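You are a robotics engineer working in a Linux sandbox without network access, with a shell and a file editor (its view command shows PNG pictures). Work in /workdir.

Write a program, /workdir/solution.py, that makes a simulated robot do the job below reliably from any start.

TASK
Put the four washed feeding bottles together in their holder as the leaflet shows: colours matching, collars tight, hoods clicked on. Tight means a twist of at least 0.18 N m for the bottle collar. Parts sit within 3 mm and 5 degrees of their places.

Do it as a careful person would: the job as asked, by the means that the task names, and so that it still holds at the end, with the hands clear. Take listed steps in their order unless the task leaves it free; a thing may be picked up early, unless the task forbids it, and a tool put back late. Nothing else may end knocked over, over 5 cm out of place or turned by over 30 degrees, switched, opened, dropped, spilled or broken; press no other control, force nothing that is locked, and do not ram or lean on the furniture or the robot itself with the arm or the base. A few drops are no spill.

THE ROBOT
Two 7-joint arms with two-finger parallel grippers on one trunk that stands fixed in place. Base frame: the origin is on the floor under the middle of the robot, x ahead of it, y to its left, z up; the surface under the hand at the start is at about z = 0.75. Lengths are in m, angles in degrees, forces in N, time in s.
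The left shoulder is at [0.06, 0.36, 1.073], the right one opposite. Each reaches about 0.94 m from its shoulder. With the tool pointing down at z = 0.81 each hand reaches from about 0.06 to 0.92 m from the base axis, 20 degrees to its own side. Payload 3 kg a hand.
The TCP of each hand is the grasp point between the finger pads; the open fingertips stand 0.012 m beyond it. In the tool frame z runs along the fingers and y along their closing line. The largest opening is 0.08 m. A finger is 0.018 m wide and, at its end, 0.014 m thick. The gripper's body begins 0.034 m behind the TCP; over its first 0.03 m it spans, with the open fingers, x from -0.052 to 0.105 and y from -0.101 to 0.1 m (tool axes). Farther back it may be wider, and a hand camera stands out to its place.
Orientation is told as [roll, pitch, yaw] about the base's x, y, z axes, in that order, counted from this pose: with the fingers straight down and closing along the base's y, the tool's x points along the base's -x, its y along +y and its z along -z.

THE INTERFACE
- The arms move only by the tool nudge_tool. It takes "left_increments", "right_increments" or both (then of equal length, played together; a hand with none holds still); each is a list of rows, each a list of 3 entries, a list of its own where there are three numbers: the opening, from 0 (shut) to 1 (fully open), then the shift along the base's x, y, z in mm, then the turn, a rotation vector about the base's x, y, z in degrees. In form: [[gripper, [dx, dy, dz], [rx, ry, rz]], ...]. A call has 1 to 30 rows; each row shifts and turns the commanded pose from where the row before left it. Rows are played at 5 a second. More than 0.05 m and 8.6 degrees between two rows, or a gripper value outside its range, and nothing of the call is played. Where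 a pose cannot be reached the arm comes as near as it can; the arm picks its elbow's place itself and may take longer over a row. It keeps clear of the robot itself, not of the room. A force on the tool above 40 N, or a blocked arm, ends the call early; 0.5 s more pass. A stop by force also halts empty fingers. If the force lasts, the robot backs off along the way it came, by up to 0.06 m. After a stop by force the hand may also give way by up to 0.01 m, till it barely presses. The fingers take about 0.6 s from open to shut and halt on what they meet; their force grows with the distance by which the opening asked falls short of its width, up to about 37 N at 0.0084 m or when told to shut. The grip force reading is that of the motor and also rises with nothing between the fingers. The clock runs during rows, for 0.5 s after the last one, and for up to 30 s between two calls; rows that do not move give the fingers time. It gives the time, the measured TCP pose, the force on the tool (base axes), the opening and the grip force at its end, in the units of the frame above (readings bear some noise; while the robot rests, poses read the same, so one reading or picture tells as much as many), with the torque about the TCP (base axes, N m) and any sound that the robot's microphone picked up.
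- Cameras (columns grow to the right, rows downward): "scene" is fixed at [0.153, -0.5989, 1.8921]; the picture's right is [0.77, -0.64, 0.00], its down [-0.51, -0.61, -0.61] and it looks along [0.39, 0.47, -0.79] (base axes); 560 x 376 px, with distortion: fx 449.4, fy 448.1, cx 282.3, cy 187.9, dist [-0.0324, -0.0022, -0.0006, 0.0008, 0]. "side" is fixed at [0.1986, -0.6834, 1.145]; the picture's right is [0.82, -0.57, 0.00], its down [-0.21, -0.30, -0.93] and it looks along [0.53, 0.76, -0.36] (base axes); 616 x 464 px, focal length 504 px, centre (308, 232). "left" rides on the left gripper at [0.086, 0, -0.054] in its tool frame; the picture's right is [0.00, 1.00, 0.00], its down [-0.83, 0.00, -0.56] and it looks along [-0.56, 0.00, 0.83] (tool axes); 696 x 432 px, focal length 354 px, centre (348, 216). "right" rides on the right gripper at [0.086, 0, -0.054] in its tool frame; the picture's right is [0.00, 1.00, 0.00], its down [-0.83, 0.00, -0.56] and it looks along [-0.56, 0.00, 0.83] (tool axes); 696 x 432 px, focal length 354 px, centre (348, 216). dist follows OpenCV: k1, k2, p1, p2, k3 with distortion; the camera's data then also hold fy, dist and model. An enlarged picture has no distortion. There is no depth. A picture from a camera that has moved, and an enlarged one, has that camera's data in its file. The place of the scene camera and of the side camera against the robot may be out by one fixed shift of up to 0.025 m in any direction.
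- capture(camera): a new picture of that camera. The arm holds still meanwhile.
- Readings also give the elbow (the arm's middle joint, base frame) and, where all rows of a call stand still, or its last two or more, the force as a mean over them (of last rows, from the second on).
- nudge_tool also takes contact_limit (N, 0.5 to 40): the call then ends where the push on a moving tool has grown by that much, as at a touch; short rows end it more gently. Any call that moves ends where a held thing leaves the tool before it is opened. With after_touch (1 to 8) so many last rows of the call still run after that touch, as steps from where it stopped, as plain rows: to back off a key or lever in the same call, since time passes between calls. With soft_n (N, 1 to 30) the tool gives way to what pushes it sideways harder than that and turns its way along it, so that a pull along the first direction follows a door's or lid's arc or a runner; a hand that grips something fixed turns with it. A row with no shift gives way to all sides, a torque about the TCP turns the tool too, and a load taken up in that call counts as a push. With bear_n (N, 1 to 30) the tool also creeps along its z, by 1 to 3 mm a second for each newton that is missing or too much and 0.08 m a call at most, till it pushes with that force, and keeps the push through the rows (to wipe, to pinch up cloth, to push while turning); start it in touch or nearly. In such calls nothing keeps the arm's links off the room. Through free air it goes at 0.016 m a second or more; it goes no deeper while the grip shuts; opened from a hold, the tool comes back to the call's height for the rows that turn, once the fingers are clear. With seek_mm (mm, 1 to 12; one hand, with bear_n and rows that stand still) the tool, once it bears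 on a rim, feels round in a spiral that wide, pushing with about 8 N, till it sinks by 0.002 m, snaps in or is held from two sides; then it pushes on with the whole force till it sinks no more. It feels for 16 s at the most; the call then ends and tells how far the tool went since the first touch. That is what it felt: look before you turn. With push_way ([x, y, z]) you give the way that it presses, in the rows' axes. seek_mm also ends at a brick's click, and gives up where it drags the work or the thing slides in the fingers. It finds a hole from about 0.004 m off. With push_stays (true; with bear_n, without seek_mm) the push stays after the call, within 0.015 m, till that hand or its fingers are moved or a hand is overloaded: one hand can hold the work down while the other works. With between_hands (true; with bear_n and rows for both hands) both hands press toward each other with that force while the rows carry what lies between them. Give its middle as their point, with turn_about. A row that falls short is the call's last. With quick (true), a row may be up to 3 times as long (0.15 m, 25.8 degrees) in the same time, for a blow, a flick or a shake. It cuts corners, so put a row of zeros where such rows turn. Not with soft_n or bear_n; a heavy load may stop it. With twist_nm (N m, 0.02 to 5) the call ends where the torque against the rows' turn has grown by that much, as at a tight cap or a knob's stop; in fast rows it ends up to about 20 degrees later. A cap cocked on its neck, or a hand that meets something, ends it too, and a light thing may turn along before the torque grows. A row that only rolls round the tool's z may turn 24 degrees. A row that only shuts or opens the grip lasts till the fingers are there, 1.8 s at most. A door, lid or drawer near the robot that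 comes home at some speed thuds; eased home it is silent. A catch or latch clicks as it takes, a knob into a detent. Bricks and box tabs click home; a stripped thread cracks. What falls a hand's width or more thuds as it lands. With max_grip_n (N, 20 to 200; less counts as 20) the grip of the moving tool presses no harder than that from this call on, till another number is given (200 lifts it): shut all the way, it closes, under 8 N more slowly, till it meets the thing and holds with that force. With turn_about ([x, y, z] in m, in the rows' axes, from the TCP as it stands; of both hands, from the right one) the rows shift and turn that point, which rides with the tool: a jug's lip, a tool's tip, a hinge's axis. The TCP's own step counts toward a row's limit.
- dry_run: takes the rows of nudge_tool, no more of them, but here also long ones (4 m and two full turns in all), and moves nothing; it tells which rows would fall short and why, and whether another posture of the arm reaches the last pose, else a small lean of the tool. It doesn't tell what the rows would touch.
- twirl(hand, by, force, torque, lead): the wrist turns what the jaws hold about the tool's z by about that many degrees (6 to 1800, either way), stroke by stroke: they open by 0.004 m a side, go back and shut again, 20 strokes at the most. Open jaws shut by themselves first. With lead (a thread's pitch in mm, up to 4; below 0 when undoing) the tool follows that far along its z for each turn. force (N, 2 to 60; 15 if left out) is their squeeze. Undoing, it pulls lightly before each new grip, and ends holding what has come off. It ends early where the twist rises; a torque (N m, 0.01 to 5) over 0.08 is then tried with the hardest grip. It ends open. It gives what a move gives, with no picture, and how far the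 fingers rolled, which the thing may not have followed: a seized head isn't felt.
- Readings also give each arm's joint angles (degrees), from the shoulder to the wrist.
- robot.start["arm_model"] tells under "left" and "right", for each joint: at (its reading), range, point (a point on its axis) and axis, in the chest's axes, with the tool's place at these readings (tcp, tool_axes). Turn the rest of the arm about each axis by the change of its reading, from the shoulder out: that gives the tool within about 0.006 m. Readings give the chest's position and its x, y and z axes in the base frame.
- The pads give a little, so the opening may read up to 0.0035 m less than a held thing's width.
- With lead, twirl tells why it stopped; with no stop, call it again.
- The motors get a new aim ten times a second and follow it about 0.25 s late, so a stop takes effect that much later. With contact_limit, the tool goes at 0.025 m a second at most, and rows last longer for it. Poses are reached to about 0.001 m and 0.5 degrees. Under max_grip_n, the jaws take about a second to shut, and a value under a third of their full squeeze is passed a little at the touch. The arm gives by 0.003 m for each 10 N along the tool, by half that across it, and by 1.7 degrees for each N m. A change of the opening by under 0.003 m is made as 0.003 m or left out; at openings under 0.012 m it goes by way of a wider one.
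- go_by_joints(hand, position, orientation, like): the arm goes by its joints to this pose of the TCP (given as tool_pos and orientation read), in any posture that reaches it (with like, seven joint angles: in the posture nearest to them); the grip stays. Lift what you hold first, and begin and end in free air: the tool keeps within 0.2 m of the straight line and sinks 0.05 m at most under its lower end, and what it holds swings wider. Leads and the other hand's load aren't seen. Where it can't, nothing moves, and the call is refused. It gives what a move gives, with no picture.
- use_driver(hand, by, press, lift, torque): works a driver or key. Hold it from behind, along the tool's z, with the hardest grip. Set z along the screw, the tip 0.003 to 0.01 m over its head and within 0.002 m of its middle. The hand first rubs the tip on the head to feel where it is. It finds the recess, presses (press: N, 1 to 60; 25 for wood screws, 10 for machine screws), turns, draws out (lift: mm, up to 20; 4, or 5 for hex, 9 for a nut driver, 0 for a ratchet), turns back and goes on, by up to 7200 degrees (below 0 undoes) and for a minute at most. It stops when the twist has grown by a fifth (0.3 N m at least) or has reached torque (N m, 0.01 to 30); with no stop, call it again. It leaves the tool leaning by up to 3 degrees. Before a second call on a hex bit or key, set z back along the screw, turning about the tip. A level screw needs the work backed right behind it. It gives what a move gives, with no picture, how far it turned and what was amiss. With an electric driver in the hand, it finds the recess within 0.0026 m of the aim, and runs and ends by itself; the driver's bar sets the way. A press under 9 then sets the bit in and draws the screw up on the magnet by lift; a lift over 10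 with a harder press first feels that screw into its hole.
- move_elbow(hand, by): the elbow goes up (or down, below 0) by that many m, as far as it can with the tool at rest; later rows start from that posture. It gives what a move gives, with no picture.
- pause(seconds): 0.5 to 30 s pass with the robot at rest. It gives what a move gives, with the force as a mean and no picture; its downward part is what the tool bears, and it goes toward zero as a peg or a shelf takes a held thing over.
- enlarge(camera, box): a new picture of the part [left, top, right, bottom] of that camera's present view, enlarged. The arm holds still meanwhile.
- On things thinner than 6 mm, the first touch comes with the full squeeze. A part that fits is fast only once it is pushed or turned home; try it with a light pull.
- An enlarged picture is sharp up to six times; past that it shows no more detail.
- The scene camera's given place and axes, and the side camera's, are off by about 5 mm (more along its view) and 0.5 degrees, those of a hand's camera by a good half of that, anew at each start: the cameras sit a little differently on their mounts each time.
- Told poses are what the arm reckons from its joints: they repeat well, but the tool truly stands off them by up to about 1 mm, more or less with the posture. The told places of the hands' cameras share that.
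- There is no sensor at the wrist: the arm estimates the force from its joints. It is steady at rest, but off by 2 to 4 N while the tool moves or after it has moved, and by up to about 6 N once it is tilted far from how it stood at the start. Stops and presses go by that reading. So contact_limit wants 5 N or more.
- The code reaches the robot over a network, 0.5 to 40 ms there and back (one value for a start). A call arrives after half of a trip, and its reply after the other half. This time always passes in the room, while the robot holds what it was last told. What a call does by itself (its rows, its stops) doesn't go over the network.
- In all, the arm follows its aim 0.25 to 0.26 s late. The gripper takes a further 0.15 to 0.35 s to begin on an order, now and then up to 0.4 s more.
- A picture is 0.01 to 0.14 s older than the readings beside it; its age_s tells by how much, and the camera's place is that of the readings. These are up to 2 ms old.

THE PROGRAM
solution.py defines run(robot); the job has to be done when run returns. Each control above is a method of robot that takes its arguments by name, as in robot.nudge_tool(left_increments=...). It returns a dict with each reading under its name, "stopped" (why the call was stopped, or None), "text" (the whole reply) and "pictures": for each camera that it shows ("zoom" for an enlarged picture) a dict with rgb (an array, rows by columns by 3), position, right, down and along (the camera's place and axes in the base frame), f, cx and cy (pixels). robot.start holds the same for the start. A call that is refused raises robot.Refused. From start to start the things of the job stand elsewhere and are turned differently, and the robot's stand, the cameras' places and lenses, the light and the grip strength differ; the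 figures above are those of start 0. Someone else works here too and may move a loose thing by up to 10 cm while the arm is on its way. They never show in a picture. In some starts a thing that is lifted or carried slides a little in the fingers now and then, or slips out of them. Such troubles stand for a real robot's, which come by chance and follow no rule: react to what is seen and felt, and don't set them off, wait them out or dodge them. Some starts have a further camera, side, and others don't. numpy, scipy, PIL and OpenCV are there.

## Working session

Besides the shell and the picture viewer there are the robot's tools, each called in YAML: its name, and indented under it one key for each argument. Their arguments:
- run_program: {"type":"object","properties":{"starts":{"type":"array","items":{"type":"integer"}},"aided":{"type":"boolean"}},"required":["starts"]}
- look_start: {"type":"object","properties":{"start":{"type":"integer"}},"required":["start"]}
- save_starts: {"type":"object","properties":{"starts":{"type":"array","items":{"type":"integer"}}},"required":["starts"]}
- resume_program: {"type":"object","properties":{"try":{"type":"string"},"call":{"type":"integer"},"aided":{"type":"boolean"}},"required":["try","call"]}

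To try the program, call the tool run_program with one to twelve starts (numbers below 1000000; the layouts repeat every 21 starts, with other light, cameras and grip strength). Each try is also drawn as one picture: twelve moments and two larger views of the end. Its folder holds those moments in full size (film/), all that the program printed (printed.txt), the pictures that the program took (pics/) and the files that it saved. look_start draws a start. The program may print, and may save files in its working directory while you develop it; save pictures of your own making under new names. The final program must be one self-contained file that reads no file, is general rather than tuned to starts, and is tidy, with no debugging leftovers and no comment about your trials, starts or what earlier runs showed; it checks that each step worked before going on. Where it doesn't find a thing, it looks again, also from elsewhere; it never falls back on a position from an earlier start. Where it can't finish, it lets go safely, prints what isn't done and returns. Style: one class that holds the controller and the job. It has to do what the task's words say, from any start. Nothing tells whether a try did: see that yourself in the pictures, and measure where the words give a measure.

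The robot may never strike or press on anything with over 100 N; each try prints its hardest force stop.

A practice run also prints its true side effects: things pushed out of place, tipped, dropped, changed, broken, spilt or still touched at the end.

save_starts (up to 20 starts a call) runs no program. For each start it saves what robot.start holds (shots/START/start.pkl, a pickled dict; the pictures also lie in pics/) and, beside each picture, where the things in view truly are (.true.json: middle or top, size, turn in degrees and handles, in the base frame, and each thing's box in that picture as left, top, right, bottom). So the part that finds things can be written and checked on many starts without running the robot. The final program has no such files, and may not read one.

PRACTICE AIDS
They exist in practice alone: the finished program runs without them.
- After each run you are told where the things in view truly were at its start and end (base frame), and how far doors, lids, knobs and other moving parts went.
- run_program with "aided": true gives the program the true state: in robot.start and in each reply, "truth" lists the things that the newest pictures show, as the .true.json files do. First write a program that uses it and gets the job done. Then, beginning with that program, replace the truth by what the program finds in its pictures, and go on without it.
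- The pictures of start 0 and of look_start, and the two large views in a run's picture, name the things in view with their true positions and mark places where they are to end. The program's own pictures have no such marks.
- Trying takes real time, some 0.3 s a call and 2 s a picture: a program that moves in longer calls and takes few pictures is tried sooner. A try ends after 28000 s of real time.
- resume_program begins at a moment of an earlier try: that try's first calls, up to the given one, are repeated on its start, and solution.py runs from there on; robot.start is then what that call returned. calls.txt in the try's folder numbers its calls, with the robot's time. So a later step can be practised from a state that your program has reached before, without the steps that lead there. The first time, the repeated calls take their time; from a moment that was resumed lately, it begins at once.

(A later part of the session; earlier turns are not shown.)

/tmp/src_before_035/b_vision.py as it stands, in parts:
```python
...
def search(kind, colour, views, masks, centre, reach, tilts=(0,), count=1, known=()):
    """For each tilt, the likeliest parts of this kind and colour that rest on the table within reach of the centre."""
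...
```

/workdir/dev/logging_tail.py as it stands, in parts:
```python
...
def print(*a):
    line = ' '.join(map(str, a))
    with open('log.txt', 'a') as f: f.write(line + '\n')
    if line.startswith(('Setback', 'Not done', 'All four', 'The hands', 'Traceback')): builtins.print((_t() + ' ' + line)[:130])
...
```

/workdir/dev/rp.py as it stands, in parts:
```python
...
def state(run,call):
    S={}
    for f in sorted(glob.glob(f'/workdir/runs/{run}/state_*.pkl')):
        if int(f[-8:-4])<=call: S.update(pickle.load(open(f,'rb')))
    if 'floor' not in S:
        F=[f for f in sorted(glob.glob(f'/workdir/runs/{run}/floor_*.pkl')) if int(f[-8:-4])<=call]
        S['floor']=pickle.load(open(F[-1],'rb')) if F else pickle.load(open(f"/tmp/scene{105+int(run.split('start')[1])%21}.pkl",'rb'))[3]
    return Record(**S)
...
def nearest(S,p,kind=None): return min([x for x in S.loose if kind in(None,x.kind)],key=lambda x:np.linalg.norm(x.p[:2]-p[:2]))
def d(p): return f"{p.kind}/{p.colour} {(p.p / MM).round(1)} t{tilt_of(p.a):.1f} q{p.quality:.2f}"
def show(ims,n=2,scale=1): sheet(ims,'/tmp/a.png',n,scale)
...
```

run_program:
  starts: [295,297,298,300,301,302]
  aided: true

```text
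start 295: the program ran to its end; ended at 1649 s after 963 calls; force stops 0; side effects: none; picture: runs/035_start295/film.png
truly, at the start (base frame, m): bottle holder middle [0.624, 0.031, 0.767], turned -91.0 degrees; feeding bottle middle [0.615, 0.337, 0.814], turned -94.0 degrees; vent tube middle [0.527, 0.425, 0.77], turned 97.0 degrees; rubber teat middle [0.451, -0.195, 0.777], turned -87.0 degrees; feeding bottle middle [0.415, 0.285, 0.814], turned 26.0 degrees; vent tube middle [0.531, 0.286, 0.77], turned -84.0 degrees; rubber teat middle [0.559, -0.357, 0.777], turned -171.0 degrees; feeding bottle middle [0.706, 0.403, 0.814], turned -31.0 degrees; vent tube middle [0.634, 0.444, 0.767], turned 12.0 degrees; rubber teat middle [0.64, -0.311, 0.777], turned 9.0 degrees; feeding bottle middle [0.447, 0.438, 0.814], turned 172.0 degrees; vent tube middle [0.781, 0.322, 0.791], turned -53.0 degrees; rubber teat middle [0.703, -0.326, 0.777], turned 70.0 degrees; bottle collar middle [0.535, -0.267, 0.768], turned -87.0 degrees; bottle hood middle [0.836, -0.259, 0.773], turned 72.0 degrees; bottle collar middle [0.691, -0.226, 0.768], turned 82.0 degrees
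truly, at the end (base frame, m): bottle holder middle [0.625, 0.022, 0.767], turned -90.0 degrees; feeding bottle middle [0.625, 0.14, 0.816], turned 43.0 degrees; vent tube middle [0.623, -0.096, 0.847], turned -70.0 degrees; rubber teat middle [0.762, 0.123, 0.761], turned -93.0 degrees; feeding bottle middle [0.624, 0.061, 0.816], turned 166.0 degrees; vent tube middle [0.624, 0.14, 0.847], turned -145.0 degrees; rubber teat middle [0.623, -0.096, 0.894], turned 19.0 degrees; feeding bottle middle [0.624, -0.017, 0.816], turned 167.0 degrees; vent tube middle [0.624, -0.017, 0.847], turned -160.0 degrees; rubber teat middle [0.623, -0.016, 0.894], turned -160.0 degrees; feeding bottle middle [0.623, -0.096, 0.816], turned 36.0 degrees; vent tube middle [0.624, 0.061, 0.847], turned 149.0 degrees; rubber teat middle [0.623, 0.061, 0.894], turned -93.0 degrees; bottle collar middle [0.625, 0.14, 0.871], turned -133.0 degrees; bottle hood middle [0.625, 0.14, 0.898], turned 73.0 degrees; bottle collar middle [0.624, 0.061, 0.871], turned 46.0 degrees
[75 t139] Setback: the bottle is not in the left hand
[963 t1649] All four bottles are put together.

start 297: the program ran to its end; ended at 1537 s after 899 calls; force stops 0; side effects: none; picture: runs/035_start297/film.png
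truly, at the start (base frame, m): bottle holder middle [0.657, 0.031, 0.767], turned -91.0 degrees; feeding bottle middle [0.631, 0.446, 0.814], turned 156.0 degrees; vent tube middle [0.399, 0.464, 0.765], turned 56.0 degrees; rubber teat middle [0.433, -0.226, 0.777], turned -8.0 degrees; feeding bottle middle [0.436, 0.324, 0.814], turned -155.0 degrees; vent tube middle [0.541, 0.456, 0.77], turned 51.0 degrees; rubber teat middle [0.491, -0.211, 0.777], turned 11.0 degrees; feeding bottle middle [0.709, 0.347, 0.814], turned 33.0 degrees; vent tube middle [0.623, 0.383, 0.77], turned 13.0 degrees; rubber teat middle [0.648, -0.194, 0.777], turned -48.0 degrees; feeding bottle middle [0.53, 0.374, 0.814], turned -83.0 degrees; vent tube middle [0.792, 0.355, 0.791], turned 31.0 degrees; rubber teat middle [0.734, -0.163, 0.777], turned 73.0 degrees; bottle collar middle [0.556, -0.271, 0.768], turned 171.0 degrees; bottle hood middle [0.761, -0.351, 0.779], turned -55.0 degrees; bottle collar middle [0.753, -0.266, 0.766], turned -71.0 degrees
truly, at the end (base frame, m): bottle holder middle [0.659, 0.032, 0.767], turned -91.0 degrees; feeding bottle middle [0.662, 0.148, 0.816], turned 0.0 degrees; vent tube middle [0.658, -0.006, 0.847], turned -84.0 degrees; rubber teat middle [0.662, 0.149, 0.894], turned -169.0 degrees; feeding bottle middle [0.661, 0.072, 0.816], turned 159.0 degrees; vent tube middle [0.657, -0.084, 0.847], turned -89.0 degrees; rubber teat middle [0.658, -0.006, 0.894], turned -142.0 degrees; feeding bottle middle [0.657, -0.006, 0.816], turned -125.0 degrees; vent tube middle [0.662, 0.148, 0.847], turned 3.0 degrees; rubber teat middle [0.661, 0.071, 0.894], turned -87.0 degrees; feeding bottle middle [0.656, -0.084, 0.816], turned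 118.0 degrees; vent tube middle [0.661, 0.071, 0.847], turned -30.0 degrees; rubber teat middle [0.657, -0.084, 0.894], turned -86.0 degrees; bottle collar middle [0.662, 0.148, 0.871], turned 153.0 degrees; bottle hood middle [0.662, 0.148, 0.898], turned -10.0 degrees; bottle collar middle [0.661, 0.072, 0.871], turned -7.0 degrees
[899 t1537] All four bottles are put together.

start 298: the program ran to its end; ended at 1641 s after 955 calls; force stops 0; side effects: none; picture: runs/035_start298/film.png
truly, at the start (base frame, m): bottle holder middle [0.529, 0.026, 0.767], turned -73.0 degrees; feeding bottle middle [0.4, 0.441, 0.814], turned -35.0 degrees; vent tube middle [0.578, 0.336, 0.77], turned -15.0 degrees; rubber teat middle [0.415, -0.188, 0.777], turned -90.0 degrees; feeding bottle middle [0.386, 0.297, 0.814], turned 123.0 degrees; vent tube middle [0.468, 0.4, 0.77], turned 52.0 degrees; rubber teat middle [0.385, -0.424, 0.769], turned 19.0 degrees; feeding bottle middle [0.661, 0.392, 0.814], turned -11.0 degrees; vent tube middle [0.476, 0.3, 0.77], turned 114.0 degrees; rubber teat middle [0.584, -0.417, 0.769], turned -94.0 degrees; feeding bottle middle [0.571, 0.412, 0.814], turned -63.0 degrees; vent tube middle [0.632, 0.204, 0.765], turned -163.0 degrees; rubber teat middle [0.818, -0.352, 0.769], turned -16.0 degrees; bottle collar middle [0.495, -0.265, 0.768], turned -90.0 degrees; bottle hood middle [0.655, -0.348, 0.781], turned -90.0 degrees; bottle collar middle [0.663, -0.197, 0.768], turned -158.0 degrees
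truly, at the end (base frame, m): bottle holder middle [0.529, 0.026, 0.767], turned -76.0 degrees; feeding bottle middle [0.5, 0.139, 0.816], turned 161.0 degrees; vent tube middle [0.5, 0.14, 0.847], turned 96.0 degrees; rubber teat middle [0.538, -0.013, 0.894], turned 102.0 degrees; feeding bottle middle [0.519, 0.064, 0.816], turned -67.0 degrees; vent tube middle [0.556, -0.088, 0.847], turned -159.0 degrees; rubber teat middle [0.556, -0.088, 0.894], turned -143.0 degrees; feeding bottle middle [0.538, -0.013, 0.816], turned -171.0 degrees; vent tube middle [0.519, 0.064, 0.847], turned -169.0 degrees; rubber teat middle [0.5, 0.14, 0.894], turned 96.0 degrees; feeding bottle middle [0.557, -0.088, 0.816], turned 109.0 degrees; vent tube middle [0.538, -0.013, 0.847], turned -18.0 degrees; rubber teat middle [0.519, 0.064, 0.894], turned -169.0 degrees; bottle collar middle [0.5, 0.139, 0.871], turned -103.0 degrees; bottle hood middle [0.5, 0.139, 0.898], turned -120.0 degrees; bottle collar middle [0.519, 0.064, 0.871], turned -162.0 degrees
[380 t594] Setback: the teat is not in the right hand
[955 t1641] All four bottles are put together.

start 300: the program ran to its end; ended at 1649 s after 959 calls; force stops 0; side effects: none; picture: runs/035_start300/film.png
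truly, at the start (base frame, m): bottle holder middle [0.582, -0.021, 0.767], turned -70.0 degrees; feeding bottle middle [0.526, 0.368, 0.814], turned 54.0 degrees; vent tube middle [0.451, 0.218, 0.77], turned -136.0 degrees; rubber teat middle [0.415, -0.238, 0.777], turned -90.0 degrees; feeding bottle middle [0.421, 0.321, 0.814], turned -93.0 degrees; vent tube middle [0.55, 0.257, 0.77], turned 97.0 degrees; rubber teat middle [0.534, -0.474, 0.769], turned 115.0 degrees; feeding bottle middle [0.684, 0.382, 0.814], turned -40.0 degrees; vent tube middle [0.544, 0.181, 0.768], turned 179.0 degrees; rubber teat middle [0.415, -0.397, 0.777], turned -85.0 degrees; feeding bottle middle [0.495, 0.293, 0.814], turned -90.0 degrees; vent tube middle [0.706, 0.258, 0.791], turned -64.0 degrees; rubber teat middle [0.687, -0.244, 0.777], turned -1.0 degrees; bottle collar middle [0.676, -0.463, 0.764], turned -93.0 degrees; bottle hood middle [0.655, -0.398, 0.781], turned -90.0 degrees; bottle collar middle [0.709, -0.323, 0.765], turned 24.0 degrees
truly, at the end (base frame, m): bottle holder middle [0.593, -0.032, 0.767], turned -71.0 degrees; feeding bottle middle [0.553, 0.078, 0.816], turned -107.0 degrees; vent tube middle [0.553, 0.078, 0.847], turned 82.0 degrees; rubber teat middle [0.631, -0.142, 0.894], turned 113.0 degrees; feeding bottle middle [0.579, 0.005, 0.816], turned 95.0 degrees; vent tube middle [0.606, -0.068, 0.847], turned -49.0 degrees; rubber teat middle [0.579, 0.006, 0.894], turned -40.0 degrees; feeding bottle middle [0.606, -0.068, 0.816], turned 160.0 degrees; vent tube middle [0.632, -0.142, 0.847], turned 178.0 degrees; rubber teat middle [0.605, -0.068, 0.894], turned 116.0 degrees; feeding bottle middle [0.631, -0.142, 0.816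], turned 76.0 degrees; vent tube middle [0.579, 0.005, 0.847], turned 139.0 degrees; rubber teat middle [0.553, 0.078, 0.894], turned -158.0 degrees; bottle collar middle [0.553, 0.078, 0.871], turned -131.0 degrees; bottle hood middle [0.553, 0.078, 0.898], turned -90.0 degrees; bottle collar middle [0.579, 0.005, 0.871], turned 51.0 degrees
[621 t1039] Setback: the right hand missed the yellow collar
[959 t1649] All four bottles are put together.

start 301: the program ran to its end; ended at 1488 s after 876 calls; force stops 0; side effects: none; picture: runs/035_start301/film.png
truly, at the start (base frame, m): bottle holder middle [0.626, 0.023, 0.767], turned -81.0 degrees; feeding bottle middle [0.675, 0.343, 0.814], turned -90.0 degrees; vent tube middle [0.468, 0.286, 0.791], turned 1.0 degrees; rubber teat middle [0.533, -0.2, 0.777], turned 83.0 degrees; feeding bottle middle [0.564, 0.365, 0.814], turned -90.0 degrees; vent tube middle [0.557, 0.257, 0.77], turned 33.0 degrees; rubber teat middle [0.477, -0.191, 0.777], turned -105.0 degrees; feeding bottle middle [0.718, 0.422, 0.814], turned 21.0 degrees; vent tube middle [0.485, 0.415, 0.77], turned 3.0 degrees; rubber teat middle [0.675, -0.188, 0.777], turned -90.0 degrees; feeding bottle middle [0.621, 0.439, 0.814], turned -38.0 degrees; vent tube middle [0.805, 0.219, 0.791], turned 174.0 degrees; rubber teat middle [0.886, -0.226, 0.769], turned 173.0 degrees; bottle collar middle [0.595, -0.265, 0.768], turned -90.0 degrees; bottle hood middle [0.918, -0.359, 0.773], turned 76.0 degrees; bottle collar middle [0.778, -0.267, 0.768], turned -90.0 degrees
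truly, at the end (base frame, m): bottle holder middle [0.628, 0.025, 0.767], turned -82.0 degrees; feeding bottle middle [0.611, 0.14, 0.816], turned 109.0 degrees; vent tube middle [0.644, -0.092, 0.847], turned -160.0 degrees; rubber teat middle [0.645, -0.092, 0.894], turned -84.0 degrees; feeding bottle middle [0.622, 0.062, 0.816], turned 110.0 degrees; vent tube middle [0.61, 0.14, 0.847], turned -122.0 degrees; rubber teat middle [0.623, 0.062, 0.894], turned 90.0 degrees; feeding bottle middle [0.633, -0.014, 0.816], turned -139.0 degrees; vent tube middle [0.623, 0.062, 0.847], turned 178.0 degrees; rubber teat middle [0.633, -0.015, 0.894], turned 104.0 degrees; feeding bottle middle [0.644, -0.091, 0.816], turned 116.0 degrees; vent tube middle [0.633, -0.015, 0.847], turned 14.0 degrees; rubber teat middle [0.61, 0.139, 0.894], turned 11.0 degrees; bottle collar middle [0.611, 0.14, 0.871], turned -112.0 degrees; bottle hood middle [0.611, 0.14, 0.898], turned 76.0 degrees; bottle collar middle [0.622, 0.062, 0.871], turned -111.0 degrees
[876 t1488] All four bottles are put together.

start 302: the program ran to its end; ended at 1703 s after 997 calls; force stops 0; side effects: none; picture: runs/035_start302/film.png
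truly, at the start (base frame, m): bottle holder middle [0.615, -0.022, 0.767], turned -92.0 degrees; feeding bottle middle [0.618, 0.378, 0.814], turned 132.0 degrees; vent tube middle [0.442, 0.22, 0.765], turned -99.0 degrees; rubber teat middle [0.487, -0.474, 0.769], turned 161.0 degrees; feeding bottle middle [0.447, 0.343, 0.814], turned 106.0 degrees; vent tube middle [0.556, 0.248, 0.77], turned -51.0 degrees; rubber teat middle [0.514, -0.24, 0.777], turned -12.0 degrees; feeding bottle middle [0.698, 0.38, 0.814], turned 91.0 degrees; vent tube middle [0.551, 0.345, 0.77], turned -41.0 degrees; rubber teat middle [0.589, -0.235, 0.777], turned 148.0 degrees; feeding bottle middle [0.614, 0.253, 0.814], turned 93.0 degrees; vent tube middle [0.782, 0.35, 0.791], turned 108.0 degrees; rubber teat middle [0.696, -0.324, 0.777], turned 106.0 degrees; bottle collar middle [0.538, -0.312, 0.768], turned -89.0 degrees; bottle hood middle [0.739, -0.401, 0.781], turned -13.0 degrees; bottle collar middle [0.814, -0.29, 0.76], turned -168.0 degrees
truly, at the end (base frame, m): bottle holder middle [0.615, -0.034, 0.767], turned -84.0 degrees; feeding bottle middle [0.603, 0.083, 0.816], turned 82.0 degrees; vent tube middle [0.627, -0.15, 0.847], turned 52.0 degrees; rubber teat middle [0.627, -0.15, 0.894], turned -8.0 degrees; feeding bottle middle [0.61, 0.005, 0.816], turned -98.0 degrees; vent tube middle [0.603, 0.083, 0.847], turned 85.0 degrees; rubber teat middle [0.603, 0.082, 0.894], turned -64.0 degrees; feeding bottle middle [0.619, -0.073, 0.816], turned -62.0 degrees; vent tube middle [0.618, -0.073, 0.847], turned -60.0 degrees; rubber teat middle [0.618, -0.073, 0.894], turned -8.0 degrees; feeding bottle middle [0.626, -0.15, 0.816], turned -64.0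 degrees; vent tube middle [0.61, 0.005, 0.847], turned -54.0 degrees; rubber teat middle [0.609, 0.005, 0.894], turned -53.0 degrees; bottle collar middle [0.603, 0.083, 0.871], turned -2.0 degrees; bottle hood middle [0.603, 0.083, 0.898], turned -28.0 degrees; bottle collar middle [0.61, 0.005, 0.871], turned 169.0 degrees
[123 t208] Setback: the bottle is not in the left hand
[997 t1703] All four bottles are put together.
```

```bash
cd /workdir; grep -n -E "teat|stop|stack pink|down" runs/035_start295/log.txt | awk -F'[][]' '{split($2,a," "); if (a[1]>330 && a[1]<720) print}' | cut -c1-220 | grep -n -E "pink|teat|stop" | head -70
```

```text
2:109:[351 t569]    stack pink [622.8 138.2 760. ] d[-0.5 -1.3  0. ] off-ring [ 0.  -0.3] q [0.08, 0.43]  ERR [-0.2 -0.8 -0. ] tilt 0
4:111:[359 t582]    stack pink [622.6 137.8 760. ] d[-0.2 -0.4 -0. ] off-ring [-0.  -0.2] q [0.07, 0.71]  ERR [-1.4 -1.2 -0. ] tilt 0
5:113:[359 t582] STEP teat wall 860 cpu 112
6:114:[359 t582]  take right teat/amber [ 640.1 -310.2  759. ] t2 q0.66 slant 0 w0.025
8:117:[371 t605]    stop stopped in row 3 (right hand): the held thing left the tool None [0.6384, -0.3104, 0.7755] F [-1.0, 0.6, 1.0] w 0.0212
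9:118:[372 t606]    seen teat/amber [ 639.  -310.4  758.9] t1 q0.63 moved [-0.8 -0.8 -0. ]  ERR [-1.3 -0.5  0.6] tilt 0 tool [0.3, -1.4, 0.2] w 0.0212 4.2
12:125:[390 t627]    seated teat/amber [622.5 -16.8 874.7] t0 q0.58 off [-0.6  0.  -0.3]  ERR [-0.4  0.1 -0.5] tilt 0
13:126:[390 t627] STEP teat wall 925 cpu 117
14:127:[390 t627]  take right teat/amber [ 703.  -325.6  758.7] t1 q0.68 slant 0 w0.025
16:129:[400 t644]    stop stopped in row 3 (right hand): the held thing left the tool None [0.7022, -0.3262, 0.7749] F [-1.3, 0.0, 1.0] w 0.0212
17:130:[401 t645]    seen teat/amber [ 702.1 -326.   758.7] t1 q0.61 moved [-1.2 -0.8 -0. ]  ERR [-0.1 -0.   0.4] tilt 1 tool [0.1, -0.6, 0.0] w 0.0212 3.9
20:137:[419 t667]    seated teat/amber [623.9  60.7 875.1] t0 q0.58 off [-0.1  0.1  0.1]  ERR [-0.1  0.7 -0.1] tilt 0
21:138:[419 t667] STEP teat wall 994 cpu 122
22:139:[419 t667]  take right teat/amber [ 559.4 -356.   758.3] t1 q0.70 slant 0 w0.025
24:141:[429 t684]    seen teat/amber [ 558.7 -356.1  758.4] t0 q0.65 moved [-0.7 -0.3  0. ]  ERR [-0.4  0.9  0.1] tilt 0 tool [-0.1, 0.1, 0.2] w 0.022 2.7
27:148:[447 t705]    seated teat/amber [621.8 -95.7 874.9] t0 q0.59 off [ 0.1 -0.1 -0.1]  ERR [-0.2  0.3 -0.3] tilt 0
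28:149:[447 t705] STEP teat wall 1053 cpu 126
29:150:[447 t705]  take right teat/amber [ 450.7 -193.9  758.6] t2 q0.62 slant -15 w0.025
31:152:[457 t721]    seen teat/amber [ 450.5 -195.2  758.4] t1 q0.70 moved [ 0.  -1.3 -0.2]  ERR [ 1.4 -1.5  0.2] tilt 0 tool [-0.2, -15.7, 74.8] w 0.022 2.6
32:155:[465 t730]    stack pink [623.7 139.  760. ] d[0.6 0.1 0. ] off-ring [-0.  0.] q [0.27, 0.57, 0.43]  ERR [-0.3 -0.   0. ] tilt 0
34:157:[470 t736]    stop stopped in row 4 (right hand): the force on the tool changed by as much as was asked None [0.6243, 0.1391, 0.9016] F [0.2, 1.2, 1.0] w 0.026
35:158:[471 t738]    stop stopped in row 3 (right hand): the force on the tool changed by as much as was asked None [0.6244, 0.1391, 0.9014] F [-1.4, 0.1, 1.3] w 0.026
37:160:[476 t743]    stack pink [623.7 138.7 760. ] d[ 0.  -0.3  0. ] off-ring [-0.1 -0. ] q [0.24, 0.6, 0.2]  ERR [-0.3 -0.3  0. ] tilt 0
38:161:[476 t743]    seated teat/amber [623.6 138.7 875.2] t1 q0.23 off [-0.   0.   0.2]  ERR [-1.9 -6.3 -5.1] tilt 24
42:176:[514 t812]    stop  thud [0.6242, 0.058, 0.8801] F [1.8, 2.5, 5.2] w 0.0484
50:227:[675 t1115]    stack pink [624.4 139.  760. ] d[ 0.5 -0.3  0. ] off-ring [ 0.  -0.1] q [0.56, 0.52, 0.67, 0.1]  ERR [0.4 1.  0. ] tilt 0
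52:229:[683 t1128]    stack pink [624.  139.7 760. ] d[-0.4  0.7  0. ] off-ring [-0.3  0.5] q [0.61, 0.44, 0.0, 0.1]  ERR [-0.   0.7  0. ] tilt 0
53:233:[689 t1141]    stack pink [623.  137.4 760. ] d[-1.  -2.3 -0. ] off-ring [-0.4  0.4] q [0.3, 0.48, 0.0, 0.11, 0.41]  ERR [-1.  -1.6  0. ] tilt 0
```

View /workdir/runs/035_start295/film.png

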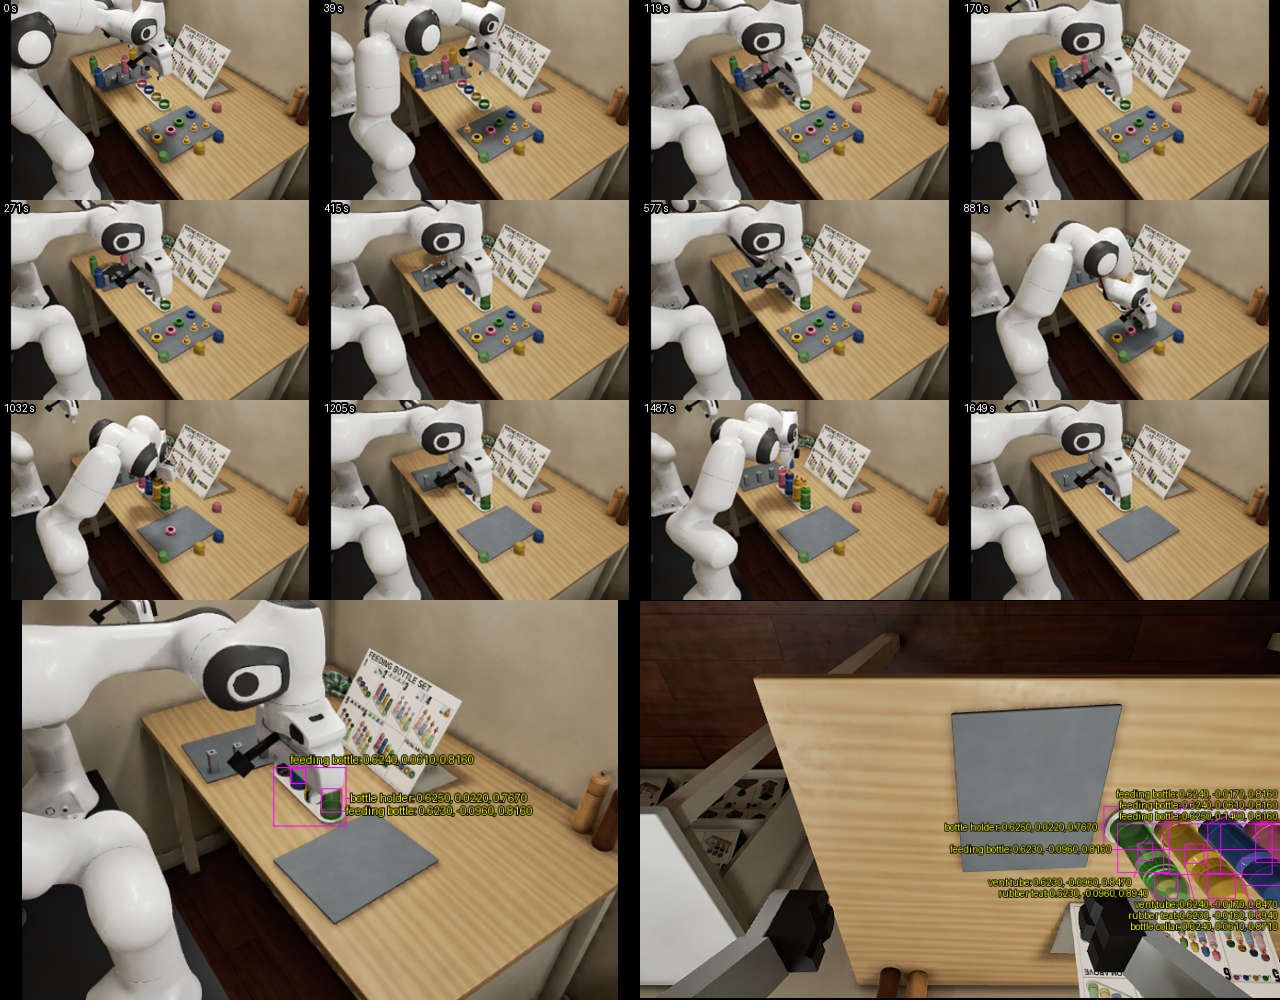

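```bash
cd /workdir; sed -n 150,162p runs/035_start295/log.txt | cut -c1-200; awk '$1>=462 && $1<=476' runs/035_start295/trace.txt | sed -E 's/\] \[[^]]*\] \[[^]]*\] \[[^]]*\]/]/' | cut -c1-150; grep -h "seated" runs/03[45]_*/log.txt | awk '{split($4,a,"/"); for(i=1;i<=NF;i++) if($i ~ /^q/) print a[1], substr($i,2)}' | sort | awk '{s[$1]=s[$1]" "$2} END{for(k in s) print k, s[k]}'; cat > /tmp/s.py <<'E'
exec(open('/workdir/dev/rp.py').read())
ims=[cv2.imread(f'/workdir/runs/035_start295/v_{n:04d}.jpg')[...,::-1] for n in (465,476,675,460)]
show(ims,2)
E
./py /tmp/s.py
```

```text
[447 t705]  take right teat/amber [ 450.7 -193.9  758.6] t2 q0.62 slant -15 w0.025
[456 t720]    down [-1.2 -0.1 -0.3] F [-0.3, -0.2, 3.3] tilt 16
[457 t721]    seen teat/amber [ 450.5 -195.2  758.4] t1 q0.70 moved [ 0.  -1.3 -0.2]  ERR [ 1.4 -1.5  0.2] tilt 0 tool [-0.2, -15.7, 74.8] w 0.022 2.6
[460 t723]    held d[ 1.  -0.1 -0.9] da[ 0.1  2.8 -0. ] q0.75 w0.022 f3.0  ERR [-0.1 -1.4  0.8] tilt 0
[465 t730]    held d[0.  0.2 0.2] da[-0.  -0.3  0. ] q0.86 w0.022 f2.4  ERR [ 0.1 -0.9  1. ] tilt 2
[465 t730]    stack pink [623.7 139.  760. ] d[0.6 0.1 0. ] off-ring [-0.  0.] q [0.27, 0.57, 0.43]  ERR [-0.3 -0.   0. ] tilt 0
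[468 t734]    down [-0.7 -0.1  0.5] F [-0.4, 1.2, 1.8] tilt 17
[470 t736]    stop stopped in row 4 (right hand): the force on the tool changed by as much as was asked None [0.6243, 0.1391, 0.9016] F [0.2, 1.2, 1.0] w 0.026
[471 t738]    stop stopped in row 3 (right hand): the force on the tool changed by as much as was asked None [0.6244, 0.1391, 0.9014] F [-1.4, 0.1, 1.3] w 0.026
[471 t738]    down [0.7 0.2 8.5] F [-1.4, 0.1, 1.3] tilt 17
[476 t743]    stack pink [623.7 138.7 760. ] d[ 0.  -0.3  0. ] off-ring [-0.1 -0. ] q [0.24, 0.6, 0.2]  ERR [-0.3 -0.3  0. ] tilt 0
[476 t743]    seated teat/amber [623.6 138.7 875.2] t1 q0.23 off [-0.   0.   0.2]  ERR [-1.9 -6.3 -5.1] tilt 24
[476 t743] STEP collar wall 1113 cpu 129
462 nudge_tool 728.1 [0.6233, 0.1389, 0.9209] [-0.3, 0.9, 2.1] [-0.14, -0.09, 0.12] 0.022 2.8
463 nudge_tool 729.0 [0.6232, 0.139, 0.9211] [-0.3, 0.9, 2.2] [-0.16, -0.08, 0.13] 0.022 2.7
464 nudge_tool 729.7 [0.6232, 0.139, 0.9211] [-0.4, 0.9, 2.1] [-0.16, -0.09, 0.13] 0.022 2.4
466 nudge_tool 731.4 [0.6232, 0.1391, 0.9126] [0.0, 0.5, 3.3] [-0.06, -0.15, 0.38] 0.022 2.5
467 nudge_tool 732.4 [0.6239, 0.1384, 0.9127] [-0.9, 0.8, 2.9] [-0.25, -0.12, 0.36] 0.022 2.8
468 nudge_tool 733.7 [0.623, 0.1388, 0.9044] [-0.4, 1.2, 1.8] [-0.23, -0.23, 0.08] 0.022 2.7
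469 nudge_tool 735.2 [0.6231, 0.1388, 0.9043] [-0.4, 1.2, 1.7] [-0.22, -0.23, 0.08] 0.026 0.1
470 nudge_tool 736.5 [0.6243, 0.1391, 0.9016] [0.2, 1.2, 1.0] [0.01, 0.0, 0.16] 0.026 0.0
471 nudge_tool 737.7 [0.6244, 0.1391, 0.9014] [-1.4, 0.1, 1.3] [-0.11, -0.23, 0.25] 0.026 0.0
472 nudge_tool 739.3 [0.6243, 0.1391, 0.9014] [-1.2, 0.1, 0.5] [-0.08, -0.21, 0.23] 0.0368 0.2
473 nudge_tool 740.8 [0.6233, 0.1387, 0.9711] [-1.5, 0.3, 0.0] [-0.11, -0.05, -0.01] 0.0368 0.1
474 nudge_tool 742.3 [0.6233, 0.1387, 0.9711] [-1.6, 0.2, 0.0] [-0.1, -0.06, -0.02] 0.08 0.0
475 nudge_tool 743.1 [0.6232, 0.1387, 0.9711] [-1.7, 0.2, 0.1] [-0.09, -0.07, -0.02] 0.08 0.1
teat  0.23 0.50 0.50 0.51 0.52 0.52 0.53 0.54 0.54 0.54 0.55 0.55 0.56 0.56 0.57 0.57 0.57 0.58 0.58 0.58 0.58 0.58 0.59 0.59 0.60 0.60 0.60 0.61 0.61 0.62 0.62 0.63 0.63 0.64 0.64 0.64 0.64 0.65 0.65 0.66 0.67 0.68 0.70 0.71 0.73 0.73 0.80 0.80
tube  0.34 0.36 0.37 0.37 0.39 0.43 0.45 0.46 0.47 0.49 0.49 0.49 0.50 0.50 0.50 0.51 0.51 0.53 0.53 0.53 0.53 0.57 0.57 0.58 0.59 0.59 0.60 0.63 0.64 0.64 0.65 0.66 0.66 0.67 0.68 0.69 0.69 0.70 0.72 0.72 0.73 0.73 0.75 0.81 0.81 0.81 0.81 0.86
hood  0.59 0.59 0.60 0.60 0.61 0.61 0.65 0.65 0.66 0.68 0.68 0.69 0.70 0.71 0.71 0.72 0.72 0.73 0.73 0.73 0.74 0.74 0.74 0.74 0.74 0.75 0.75 0.75 0.75 0.76 0.76 0.76 0.76 0.76 0.76 0.76 0.77 0.78 0.78 0.78 0.79 0.79 0.79 0.81
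bottle  0.54 0.55 0.60 0.61 0.62 0.62 0.62 0.63 0.63 0.63 0.64 0.64 0.64 0.64 0.64 0.64 0.64 0.65 0.65 0.65 0.65 0.66 0.66 0.67 0.67 0.68 0.68 0.69 0.69 0.70 0.70 0.70 0.70 0.70 0.71 0.71 0.71 0.71 0.71 0.71 0.71 0.72 0.72 0.73 0.73 0.74 0.74 0.77
collar  0.40 0.41 0.44 0.45 0.45 0.46 0.47 0.47 0.47 0.48 0.48 0.49 0.49 0.49 0.49 0.49 0.50 0.50 0.51 0.51 0.51 0.51 0.51 0.51 0.51 0.52 0.53 0.53 0.53 0.53 0.54 0.54 0.54 0.55 0.55 0.55 0.55 0.55 0.55 0.56 0.56 0.56 0.56 0.56 0.57 0.57 0.58 0.59
```

View /tmp/a.png

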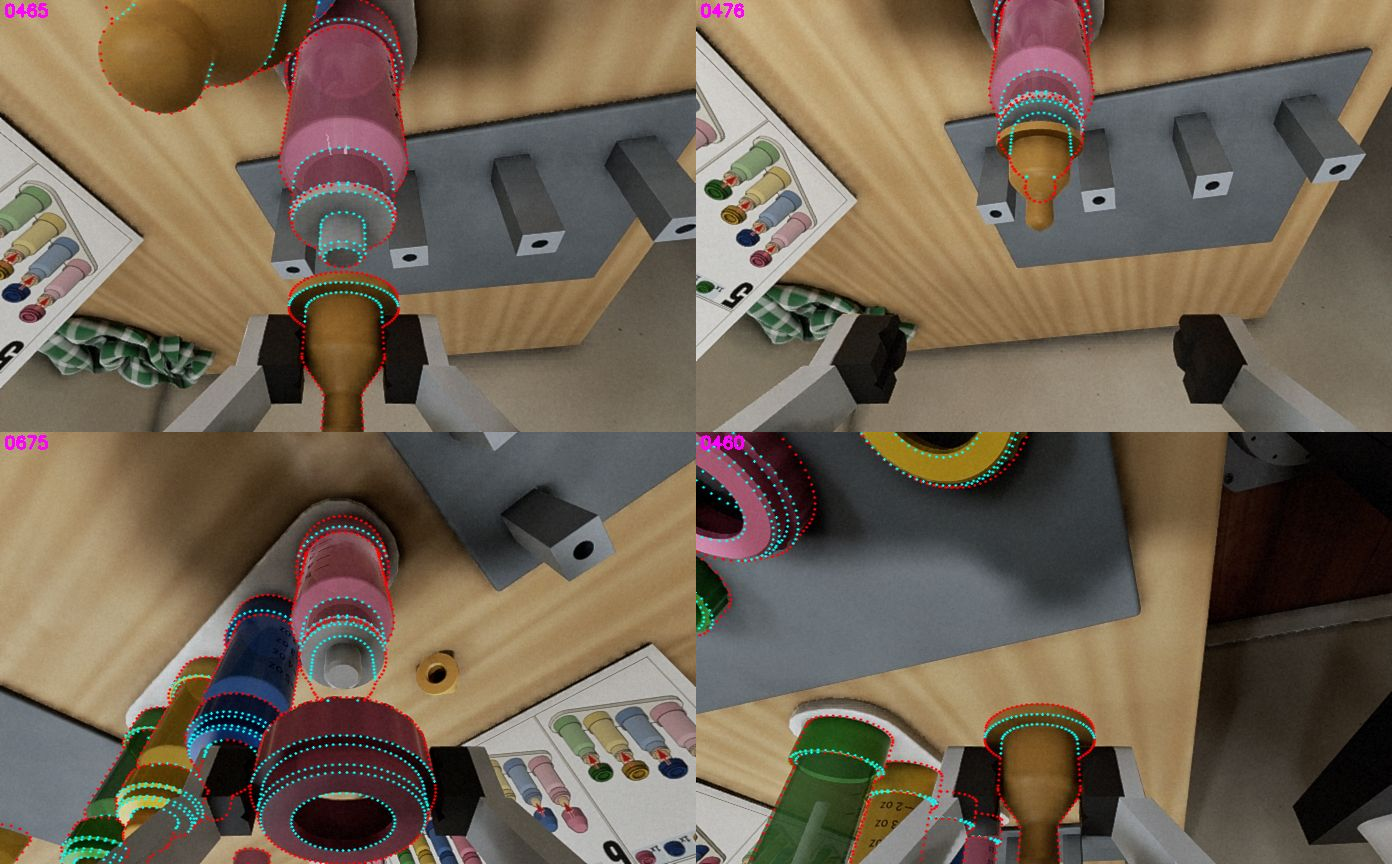

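```bash
cd /workdir; grep -H -E "thud" runs/03[345]_*/log.txt | cut -c1-170; cat > /tmp/s.py <<'E'
import re,glob,collections
D=collections.defaultdict(list)
for f in sorted(glob.glob('/workdir/runs/03[45]_*/log.txt')):
    prev=''
    for l in open(f):
        m=re.search(r'stack \w+ .* q (\[[^\]]*\])',l)
        if m:
            q=eval(m.group(1)); D[(len(q),'held' if ' held ' in prev else 'free')].append(q[-1])
        prev=l
for k in sorted(D): print(k,len(D[k]),sorted(D[k])[:14])
E
./py /tmp/s.py; for r in 295 298 300 302; do grep -B7 -A4 "^Setback" runs/035_start$r/log.txt | grep -v -E "STEP|posture|weak" | cut -c1-190; echo ======; done
```

```text
runs/034_start278/log.txt:[1109 t1968]    stop stopped in row 12 (right hand): the held thing left the tool thud [0.7229, -0.0348, 1.0026] F [1.2, -1.9, -2.6] w 0.0458
runs/035_start295/log.txt:[514 t812]    stop  thud [0.6242, 0.058, 0.8801] F [1.8, 2.5, 5.2] w 0.0484
(1, 'free') 48 [0.0, 0.16, 0.26, 0.35, 0.35, 0.35, 0.38, 0.42, 0.45, 0.46, 0.47, 0.47, 0.47, 0.48]
(1, 'held') 48 [0.0, 0.18, 0.22, 0.31, 0.31, 0.32, 0.34, 0.42, 0.42, 0.43, 0.45, 0.46, 0.47, 0.48]
(2, 'free') 48 [0.27, 0.29, 0.3, 0.34, 0.35, 0.39, 0.41, 0.42, 0.42, 0.45, 0.47, 0.48, 0.48, 0.49]
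(2, 'held') 52 [0.0, 0.0, 0.0, 0.0, 0.0, 0.0, 0.0, 0.0, 0.0, 0.0, 0.22, 0.26, 0.28, 0.28]
(3, 'free') 48 [0.0, 0.04, 0.06, 0.09, 0.09, 0.1, 0.1, 0.11, 0.11, 0.11, 0.11, 0.12, 0.12, 0.12]
(3, 'held') 48 [0.16, 0.19, 0.21, 0.27, 0.29, 0.29, 0.3, 0.31, 0.31, 0.32, 0.35, 0.36, 0.36, 0.38]
(4, 'free') 47 [0.0, 0.1, 0.3, 0.35, 0.38, 0.42, 0.46, 0.47, 0.47, 0.48, 0.48, 0.49, 0.5, 0.51]
(4, 'held') 49 [0.1, 0.21, 0.24, 0.25, 0.28, 0.29, 0.3, 0.3, 0.31, 0.32, 0.33, 0.35, 0.37, 0.38]
(5, 'free') 188 [0.12, 0.14, 0.25, 0.27, 0.27, 0.28, 0.28, 0.29, 0.29, 0.31, 0.31, 0.31, 0.31, 0.31]
(5, 'held') 44 [0.3, 0.32, 0.33, 0.34, 0.36, 0.37, 0.38, 0.38, 0.38, 0.39, 0.39, 0.39, 0.39, 0.4]
[58 t112]  take left bottle/yellow [705.8 402.8 759.5] t0 q0.69 slant 0 w0.05
[67 t132]    down [-0.3  0.  -0.3] F [2.0, 0.2, 2.4] tilt 0
[68 t134]    seen bottle/yellow [705.2 402.9 759.5] t0 q0.81 moved [-0.1  0.3  0. ]  ERR [-0.5  0.8  1.5] tilt 0 tool [-0.2, 0.3, -29.6] w 0.0492 39.7
[71 t136]    held d[-0.9  0.4 -0.1] da[-0.4 -0.3  0. ] q0.80 w0.0492 f39.3  ERR [-0.3  0.   1.2] tilt 0
[73 t139]    stop stopped in row 8 (left hand): the held thing left the tool None [0.6722, 0.2377, 0.964] F [1.3, 2.7, 1.4] w 0.0072
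[75 t139]    lost bottle/yellow [673.4 236.5 878.8] t0 q0.04 0.0 29.7
[75 t139] FAILED
Setback: the bottle is not in the left hand
[110 t188] SURVEY [0.623  0.0215 0.76  ] 4 blocks; wanted [] cpu 26 [array([ 0.1, -1.9,  0.2]), array([ 1.4,  1.5, -0.9])]
[110 t188] ROOM [0. 0. 0.] [2.1, 1.7, 1.7, 1.8]
======
[366 t571]  take right teat/amber [ 584.5 -416.9  751.4] t0 q0.65 slant -15 w0.025
[375 t588]    down [-0.4  0.6  0.4] F [0.4, -0.4, 0.9] tilt 16
[376 t589]    stop stopped in row 3 (right hand): the held thing left the tool None [0.5841, -0.4173, 0.7701] F [1.2, 0.3, 0.1] w 0.0172
[377 t591]    seen teat/amber [ 584.4 -417.6  751.1] t1 q0.70 moved [-0.1 -0.9 -0.3]  ERR [ 0.3 -0.8  0.9] tilt 0 tool [0.2, -16.0, 60.5] w 0.0217 0.2
[380 t594]    lost teat/amber [ 582.8 -419.1  821.6] t6 q0.07 0.0213 0.1
[380 t594] FAILED
Setback: the teat is not in the right hand
[418 t643] SURVEY [0.529  0.0265 0.76  ] 4 blocks; wanted [] cpu 24 [array([-1.3,  1.7, -0.6]), array([ 1.4,  2. , -3. ])]
======
[608 t1022]  take right collar/yellow [ 414.2 -315.5  759.3] t0 q0.52 slant 15 w0.0492
[617 t1034]    stop stopped in row 9 (right hand): the force on the tool changed by as much as was asked None [0.415, -0.3147, 0.7884] F [-0.2, -1.6, 0.1] w 0.061
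[618 t1035]    stop stopped in row 3 (right hand): the force on the tool changed by as much as was asked None [0.415, -0.3148, 0.788] F [0.7, -0.5, 3.3] w 0.061
[618 t1035]    down [ 0.4  0.4 12.5] F [0.7, -0.5, 3.3] tilt 15
[621 t1039]    seen collar/yellow [ 414.5 -315.2  759.1] t0 q0.55 moved [ 0.3  0.3 -0.2]  tool [-0.4, 15.3, -30.4] w 0.0799 0.1
[621 t1039] FAILED
Setback: the right hand missed the yellow collar
[659 t1090] SURVEY [ 0.5915 -0.0341  0.76  ] 4 blocks; wanted [] cpu 17 [array([-0.2,  1.6, -1.4]), array([-0.8,  2.1, -0.1])]
======
[110 t189]  take left bottle/blue [446.5 341.  757.1] t0 q0.77 slant 0 w0.05
[119 t204]    down [ 0.1 -0.1 -0.1] F [-0.3, -0.3, -0.4] tilt 0
[120 t206]    seen bottle/blue [445.8 341.5 757.7] t0 q0.80 moved [-0.7  0.4  0.6]  ERR [-0.4 -0.4 -0.3] tilt 1 tool [-0.1, -0.2, -15.0] w 0.049 24.9
[121 t207]    stop stopped in row 4 (left hand): the held thing left the tool None [0.4456, 0.3417, 0.9077] F [0.0, -0.4, -0.6] w 0.0391
[123 t208]    lost bottle/blue [446.3 341.4 821.7] t1 q0.07 0.0 19.5
[123 t208] FAILED
Setback: the bottle is not in the left hand
[160 t256] SURVEY [ 0.6142 -0.0343  0.76  ] 4 blocks; wanted [] cpu 20 [array([-1. ,  0.8,  1.3]), array([-2.3, -0.9, -3.5])]
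======
```

```bash
cd /workdir; cat > /tmp/s.py <<'E'
exec(open('/workdir/dev/rp.py').read())
import os
def near(run,n):
    return max(int(f[2:6]) for f in os.listdir('/workdir/runs/'+run) if f.startswith('v_') and int(f[2:6])<=n)
ims=[cv2.imread(f'/workdir/runs/{r}/v_{near(r,n):04d}.jpg')[...,::-1] for r,n in (('035_start298',375),('035_start298',380),('035_start300',617),('035_start295',75))]
show(ims,2)
S=state('035_start300',608); c=nearest(S,np.array([.414,-.315]),'collar')
print([(d(p)) for p in S.loose if np.linalg.norm(p.p-c.p)<.13])
E
./py /tmp/s.py; grep -A12 "^Setback" runs/035_start300/log.txt | grep -E "take|seen" | cut -c1-150; grep -E "take.*collar/yellow" -A3 runs/035_start300/log.txt | cut -c1-170;  awk '$1>=612 && $1<=619' runs/035_start300/trace.txt | cut -c1-190; grep -E "take.*(bottle|teat)" runs/035_start{295,298,302}/log.txt | cut -c1-140
```

```text
['hood/green [ 486.8 -314.7  757.8] t0.8 q0.69', 'hood/yellow [ 493.3 -384.7  758.7] t0.7 q0.69', 'collar/yellow [ 414.2 -315.5  759.3] t0.2 q0.52']
[659 t1090]  take right collar/yellow [ 425.4 -254.5  759.3] t1 q0.54 slant 15 w0.0492
[671 t1128]    seen collar/yellow [ 425.5 -254.   759.1] t1 q0.58 moved [ 0.   0.3 -0.2]  tool [-0.7, 15.6, -15.2] w 0.0482 41.9
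[608 t1022]  take right collar/yellow [ 414.2 -315.5  759.3] t0 q0.52 slant 15 w0.0492
[617 t1034]    stop stopped in row 9 (right hand): the force on the tool changed by as much as was asked None [0.415, -0.3147, 0.7884] F [-0.2, -1.6, 0.1] w 0.061
[618 t1035]    stop stopped in row 3 (right hand): the force on the tool changed by as much as was asked None [0.415, -0.3148, 0.788] F [0.7, -0.5, 3.3] w 0.061
[618 t1035]    down [ 0.4  0.4 12.5] F [0.7, -0.5, 3.3] tilt 15
--
[659 t1090]  take right collar/yellow [ 425.4 -254.5  759.3] t1 q0.54 slant 15 w0.0492
[661 t1114]    posture left [-23.1, -51.5, 12.5, 149.6, 9.9, 81.4, -16.8] [-6.0, -50.0, 0.0, 149.5, 0.1, 80.5, -6.1]
[670 t1126]    down [ 0.3 -0.1  1. ] F [-0.3, -2.1, -0.3] tilt 16
[671 t1128]    seen collar/yellow [ 425.5 -254.   759.1] t1 q0.58 moved [ 0.   0.3 -0.2]  tool [-0.7, 15.6, -15.2] w 0.0482 41.9
612 nudge_tool 1027.5 [0.4148, -0.3155, 0.845] [0.2, 15.1, -29.9] [22.1, 1.6, -16.9, 155.3, 15.7, 36.6, 21.3] [0.1499, -0.3491, 1.3869] [0.3, -0.2, 0.4] [-0.03, -0.02, -0.05] 0.0799 0.1
614 nudge_tool 1028.6 [0.4148, -0.3145, 0.845] [-0.3, 15.3, -30.0] [22.1, 1.7, -16.8, 155.1, 15.1, 37.0, 22.1] [0.1508, -0.3491, 1.387] [-0.8, -1.5, -2.3] [0.27, -0.18, -0.17] 0.061 0.2
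615 nudge_tool 1030.9 [0.4136, -0.3155, 0.806] [-0.3, 15.3, -30.0] [21.6, 9.4, -14.8, 154.2, 22.2, 31.2, 16.3] [0.1889, -0.3309, 1.3719] [0.7, 0.2, -1.5] [0.04, 0.09, 0.09] 0.061 0.1
616 nudge_tool 1031.8 [0.4152, -0.3153, 0.8059] [-0.2, 15.3, -30.0] [21.6, 9.6, -14.8, 154.0, 22.2, 31.3, 16.3] [0.19, -0.331, 1.3709] [0.0, -1.7, 0.0] [0.17, 0.03, 0.01] 0.061 0.0
617 nudge_tool 1034.1 [0.415, -0.3147, 0.7884] [0.2, 15.3, -29.8] [20.5, 13.1, -12.9, 153.2, 26.3, 28.8, 12.8] [0.207, -0.325, 1.3629] [-0.2, -1.6, 0.1] [0.38, 0.02, 0.08] 0.061 0.1
618 nudge_tool 1035.2 [0.415, -0.3148, 0.788] [0.5, 15.4, -29.8] [20.2, 13.1, -12.6, 153.2, 26.9, 28.7, 12.2] [0.2069, -0.3248, 1.3621] [0.7, -0.5, 3.3] [0.22, -0.05, 0.08] 0.061 0.4
619 nudge_tool 1036.3 [0.4149, -0.3153, 0.7884] [-0.1, 15.3, -30.3] [20.6, 13.1, -13.0, 153.2, 26.0, 28.9, 13.4] [0.2069, -0.325, 1.3628] [1.1, 1.6, 3.0] [0.18, -0.15, 0.13] 0.061 0.6
runs/035_start295/log.txt:[58 t112]  take left bottle/yellow [705.8 402.8 759.5] t0 q0.69 slant 0 w0.05
runs/035_start295/log.txt:[110 t188]  take left bottle/yellow [675.1 306.9 759.2] t0 q0.63 slant 0 w0.05
runs/035_start295/log.txt:[136 t250]  take left bottle/pink [614.  337.3 758.6] t0 q0.70 slant 0 w0.05
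runs/035_start295/log.txt:[162 t287]  take left bottle/green [446.5 437.9 759.6] t0 q0.61 slant 0 w0.05
runs/035_start295/log.txt:[188 t324]  take left bottle/blue [414.6 284.  758. ] t0 q0.61 slant 15 w0.05
runs/035_start295/log.txt:[359 t582]  take right teat/amber [ 640.1 -310.2  759. ] t2 q0.66 slant 0 w0.025
runs/035_start295/log.txt:[390 t627]  take right teat/amber [ 703.  -325.6  758.7] t1 q0.68 slant 0 w0.025
runs/035_start295/log.txt:[419 t667]  take right teat/amber [ 559.4 -356.   758.3] t1 q0.70 slant 0 w0.025
runs/035_start295/log.txt:[447 t705]  take right teat/amber [ 450.7 -193.9  758.6] t2 q0.62 slant -15 w0.025
runs/035_start298/log.txt:[55 t102]  take left bottle/yellow [660.3 392.3 758.1] t0 q0.77 slant 0 w0.05
runs/035_start298/log.txt:[83 t151]  take left bottle/green [570.3 411.5 758.4] t0 q0.61 slant 0 w0.05
runs/035_start298/log.txt:[109 t190]  take left bottle/pink [399.3 440.6 759.3] t0 q0.65 slant 15 w0.05
runs/035_start298/log.txt:[135 t227]  take left bottle/blue [385.3 296.5 758.1] t0 q0.70 slant 15 w0.05
runs/035_start298/log.txt:[304 t484]  take right teat/amber [ 817.7 -352.   752. ] t1 q0.64 slant 0 w0.025
runs/035_start298/log.txt:[337 t533]  take right teat/amber [ 415.6 -187.6  758.9] t1 q0.67 slant 15 w0.025
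runs/035_start298/log.txt:[366 t571]  take right teat/amber [ 584.5 -416.9  751.4] t0 q0.65 slant -15 w0.025
runs/035_start298/log.txt:[418 t643]  take right teat/amber [ 583.3 -417.3  751.7] t1 q0.58 slant -15 w0.025
runs/035_start298/log.txt:[446 t708]  take right teat/amber [ 384.6 -423.   751.1] t1 q0.61 slant 15 w0.025
runs/035_start302/log.txt:[58 t111]  take left bottle/yellow [698.3 378.6 758.4] t0 q0.78 slant 0 w0.05
runs/035_start302/log.txt:[84 t152]  take left bottle/pink [618.5 376.2 758. ] t0 q0.78 slant 0 w0.05
runs/035_start302/log.txt:[110 t189]  take left bottle/blue [446.5 341.  757.1] t0 q0.77 slant 0 w0.05
runs/035_start302/log.txt:[160 t256]  take left bottle/blue [449.5 348.4 757.1] t0 q0.70 slant 0 w0.05
runs/035_start302/log.txt:[188 t318]  take left bottle/green [613.9 251.1 757.5] t0 q0.70 slant 0 w0.05
runs/035_start302/log.txt:[381 t620]  take right teat/amber [ 697.3 -324.2  758.9] t1 q0.67 slant 0 w0.025
runs/035_start302/log.txt:[411 t664]  take right teat/amber [ 589.7 -235.8  758.8] t1 q0.66 slant 0 w0.025
runs/035_start302/log.txt:[439 t700]  take right teat/amber [ 514.7 -240.2  758.5] t0 q0.66 slant 0 w0.025
runs/035_start302/log.txt:[467 t737]  take right teat/amber [ 488.3 -474.6  750.3] t2 q0.62 slant 15 w0.025
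```

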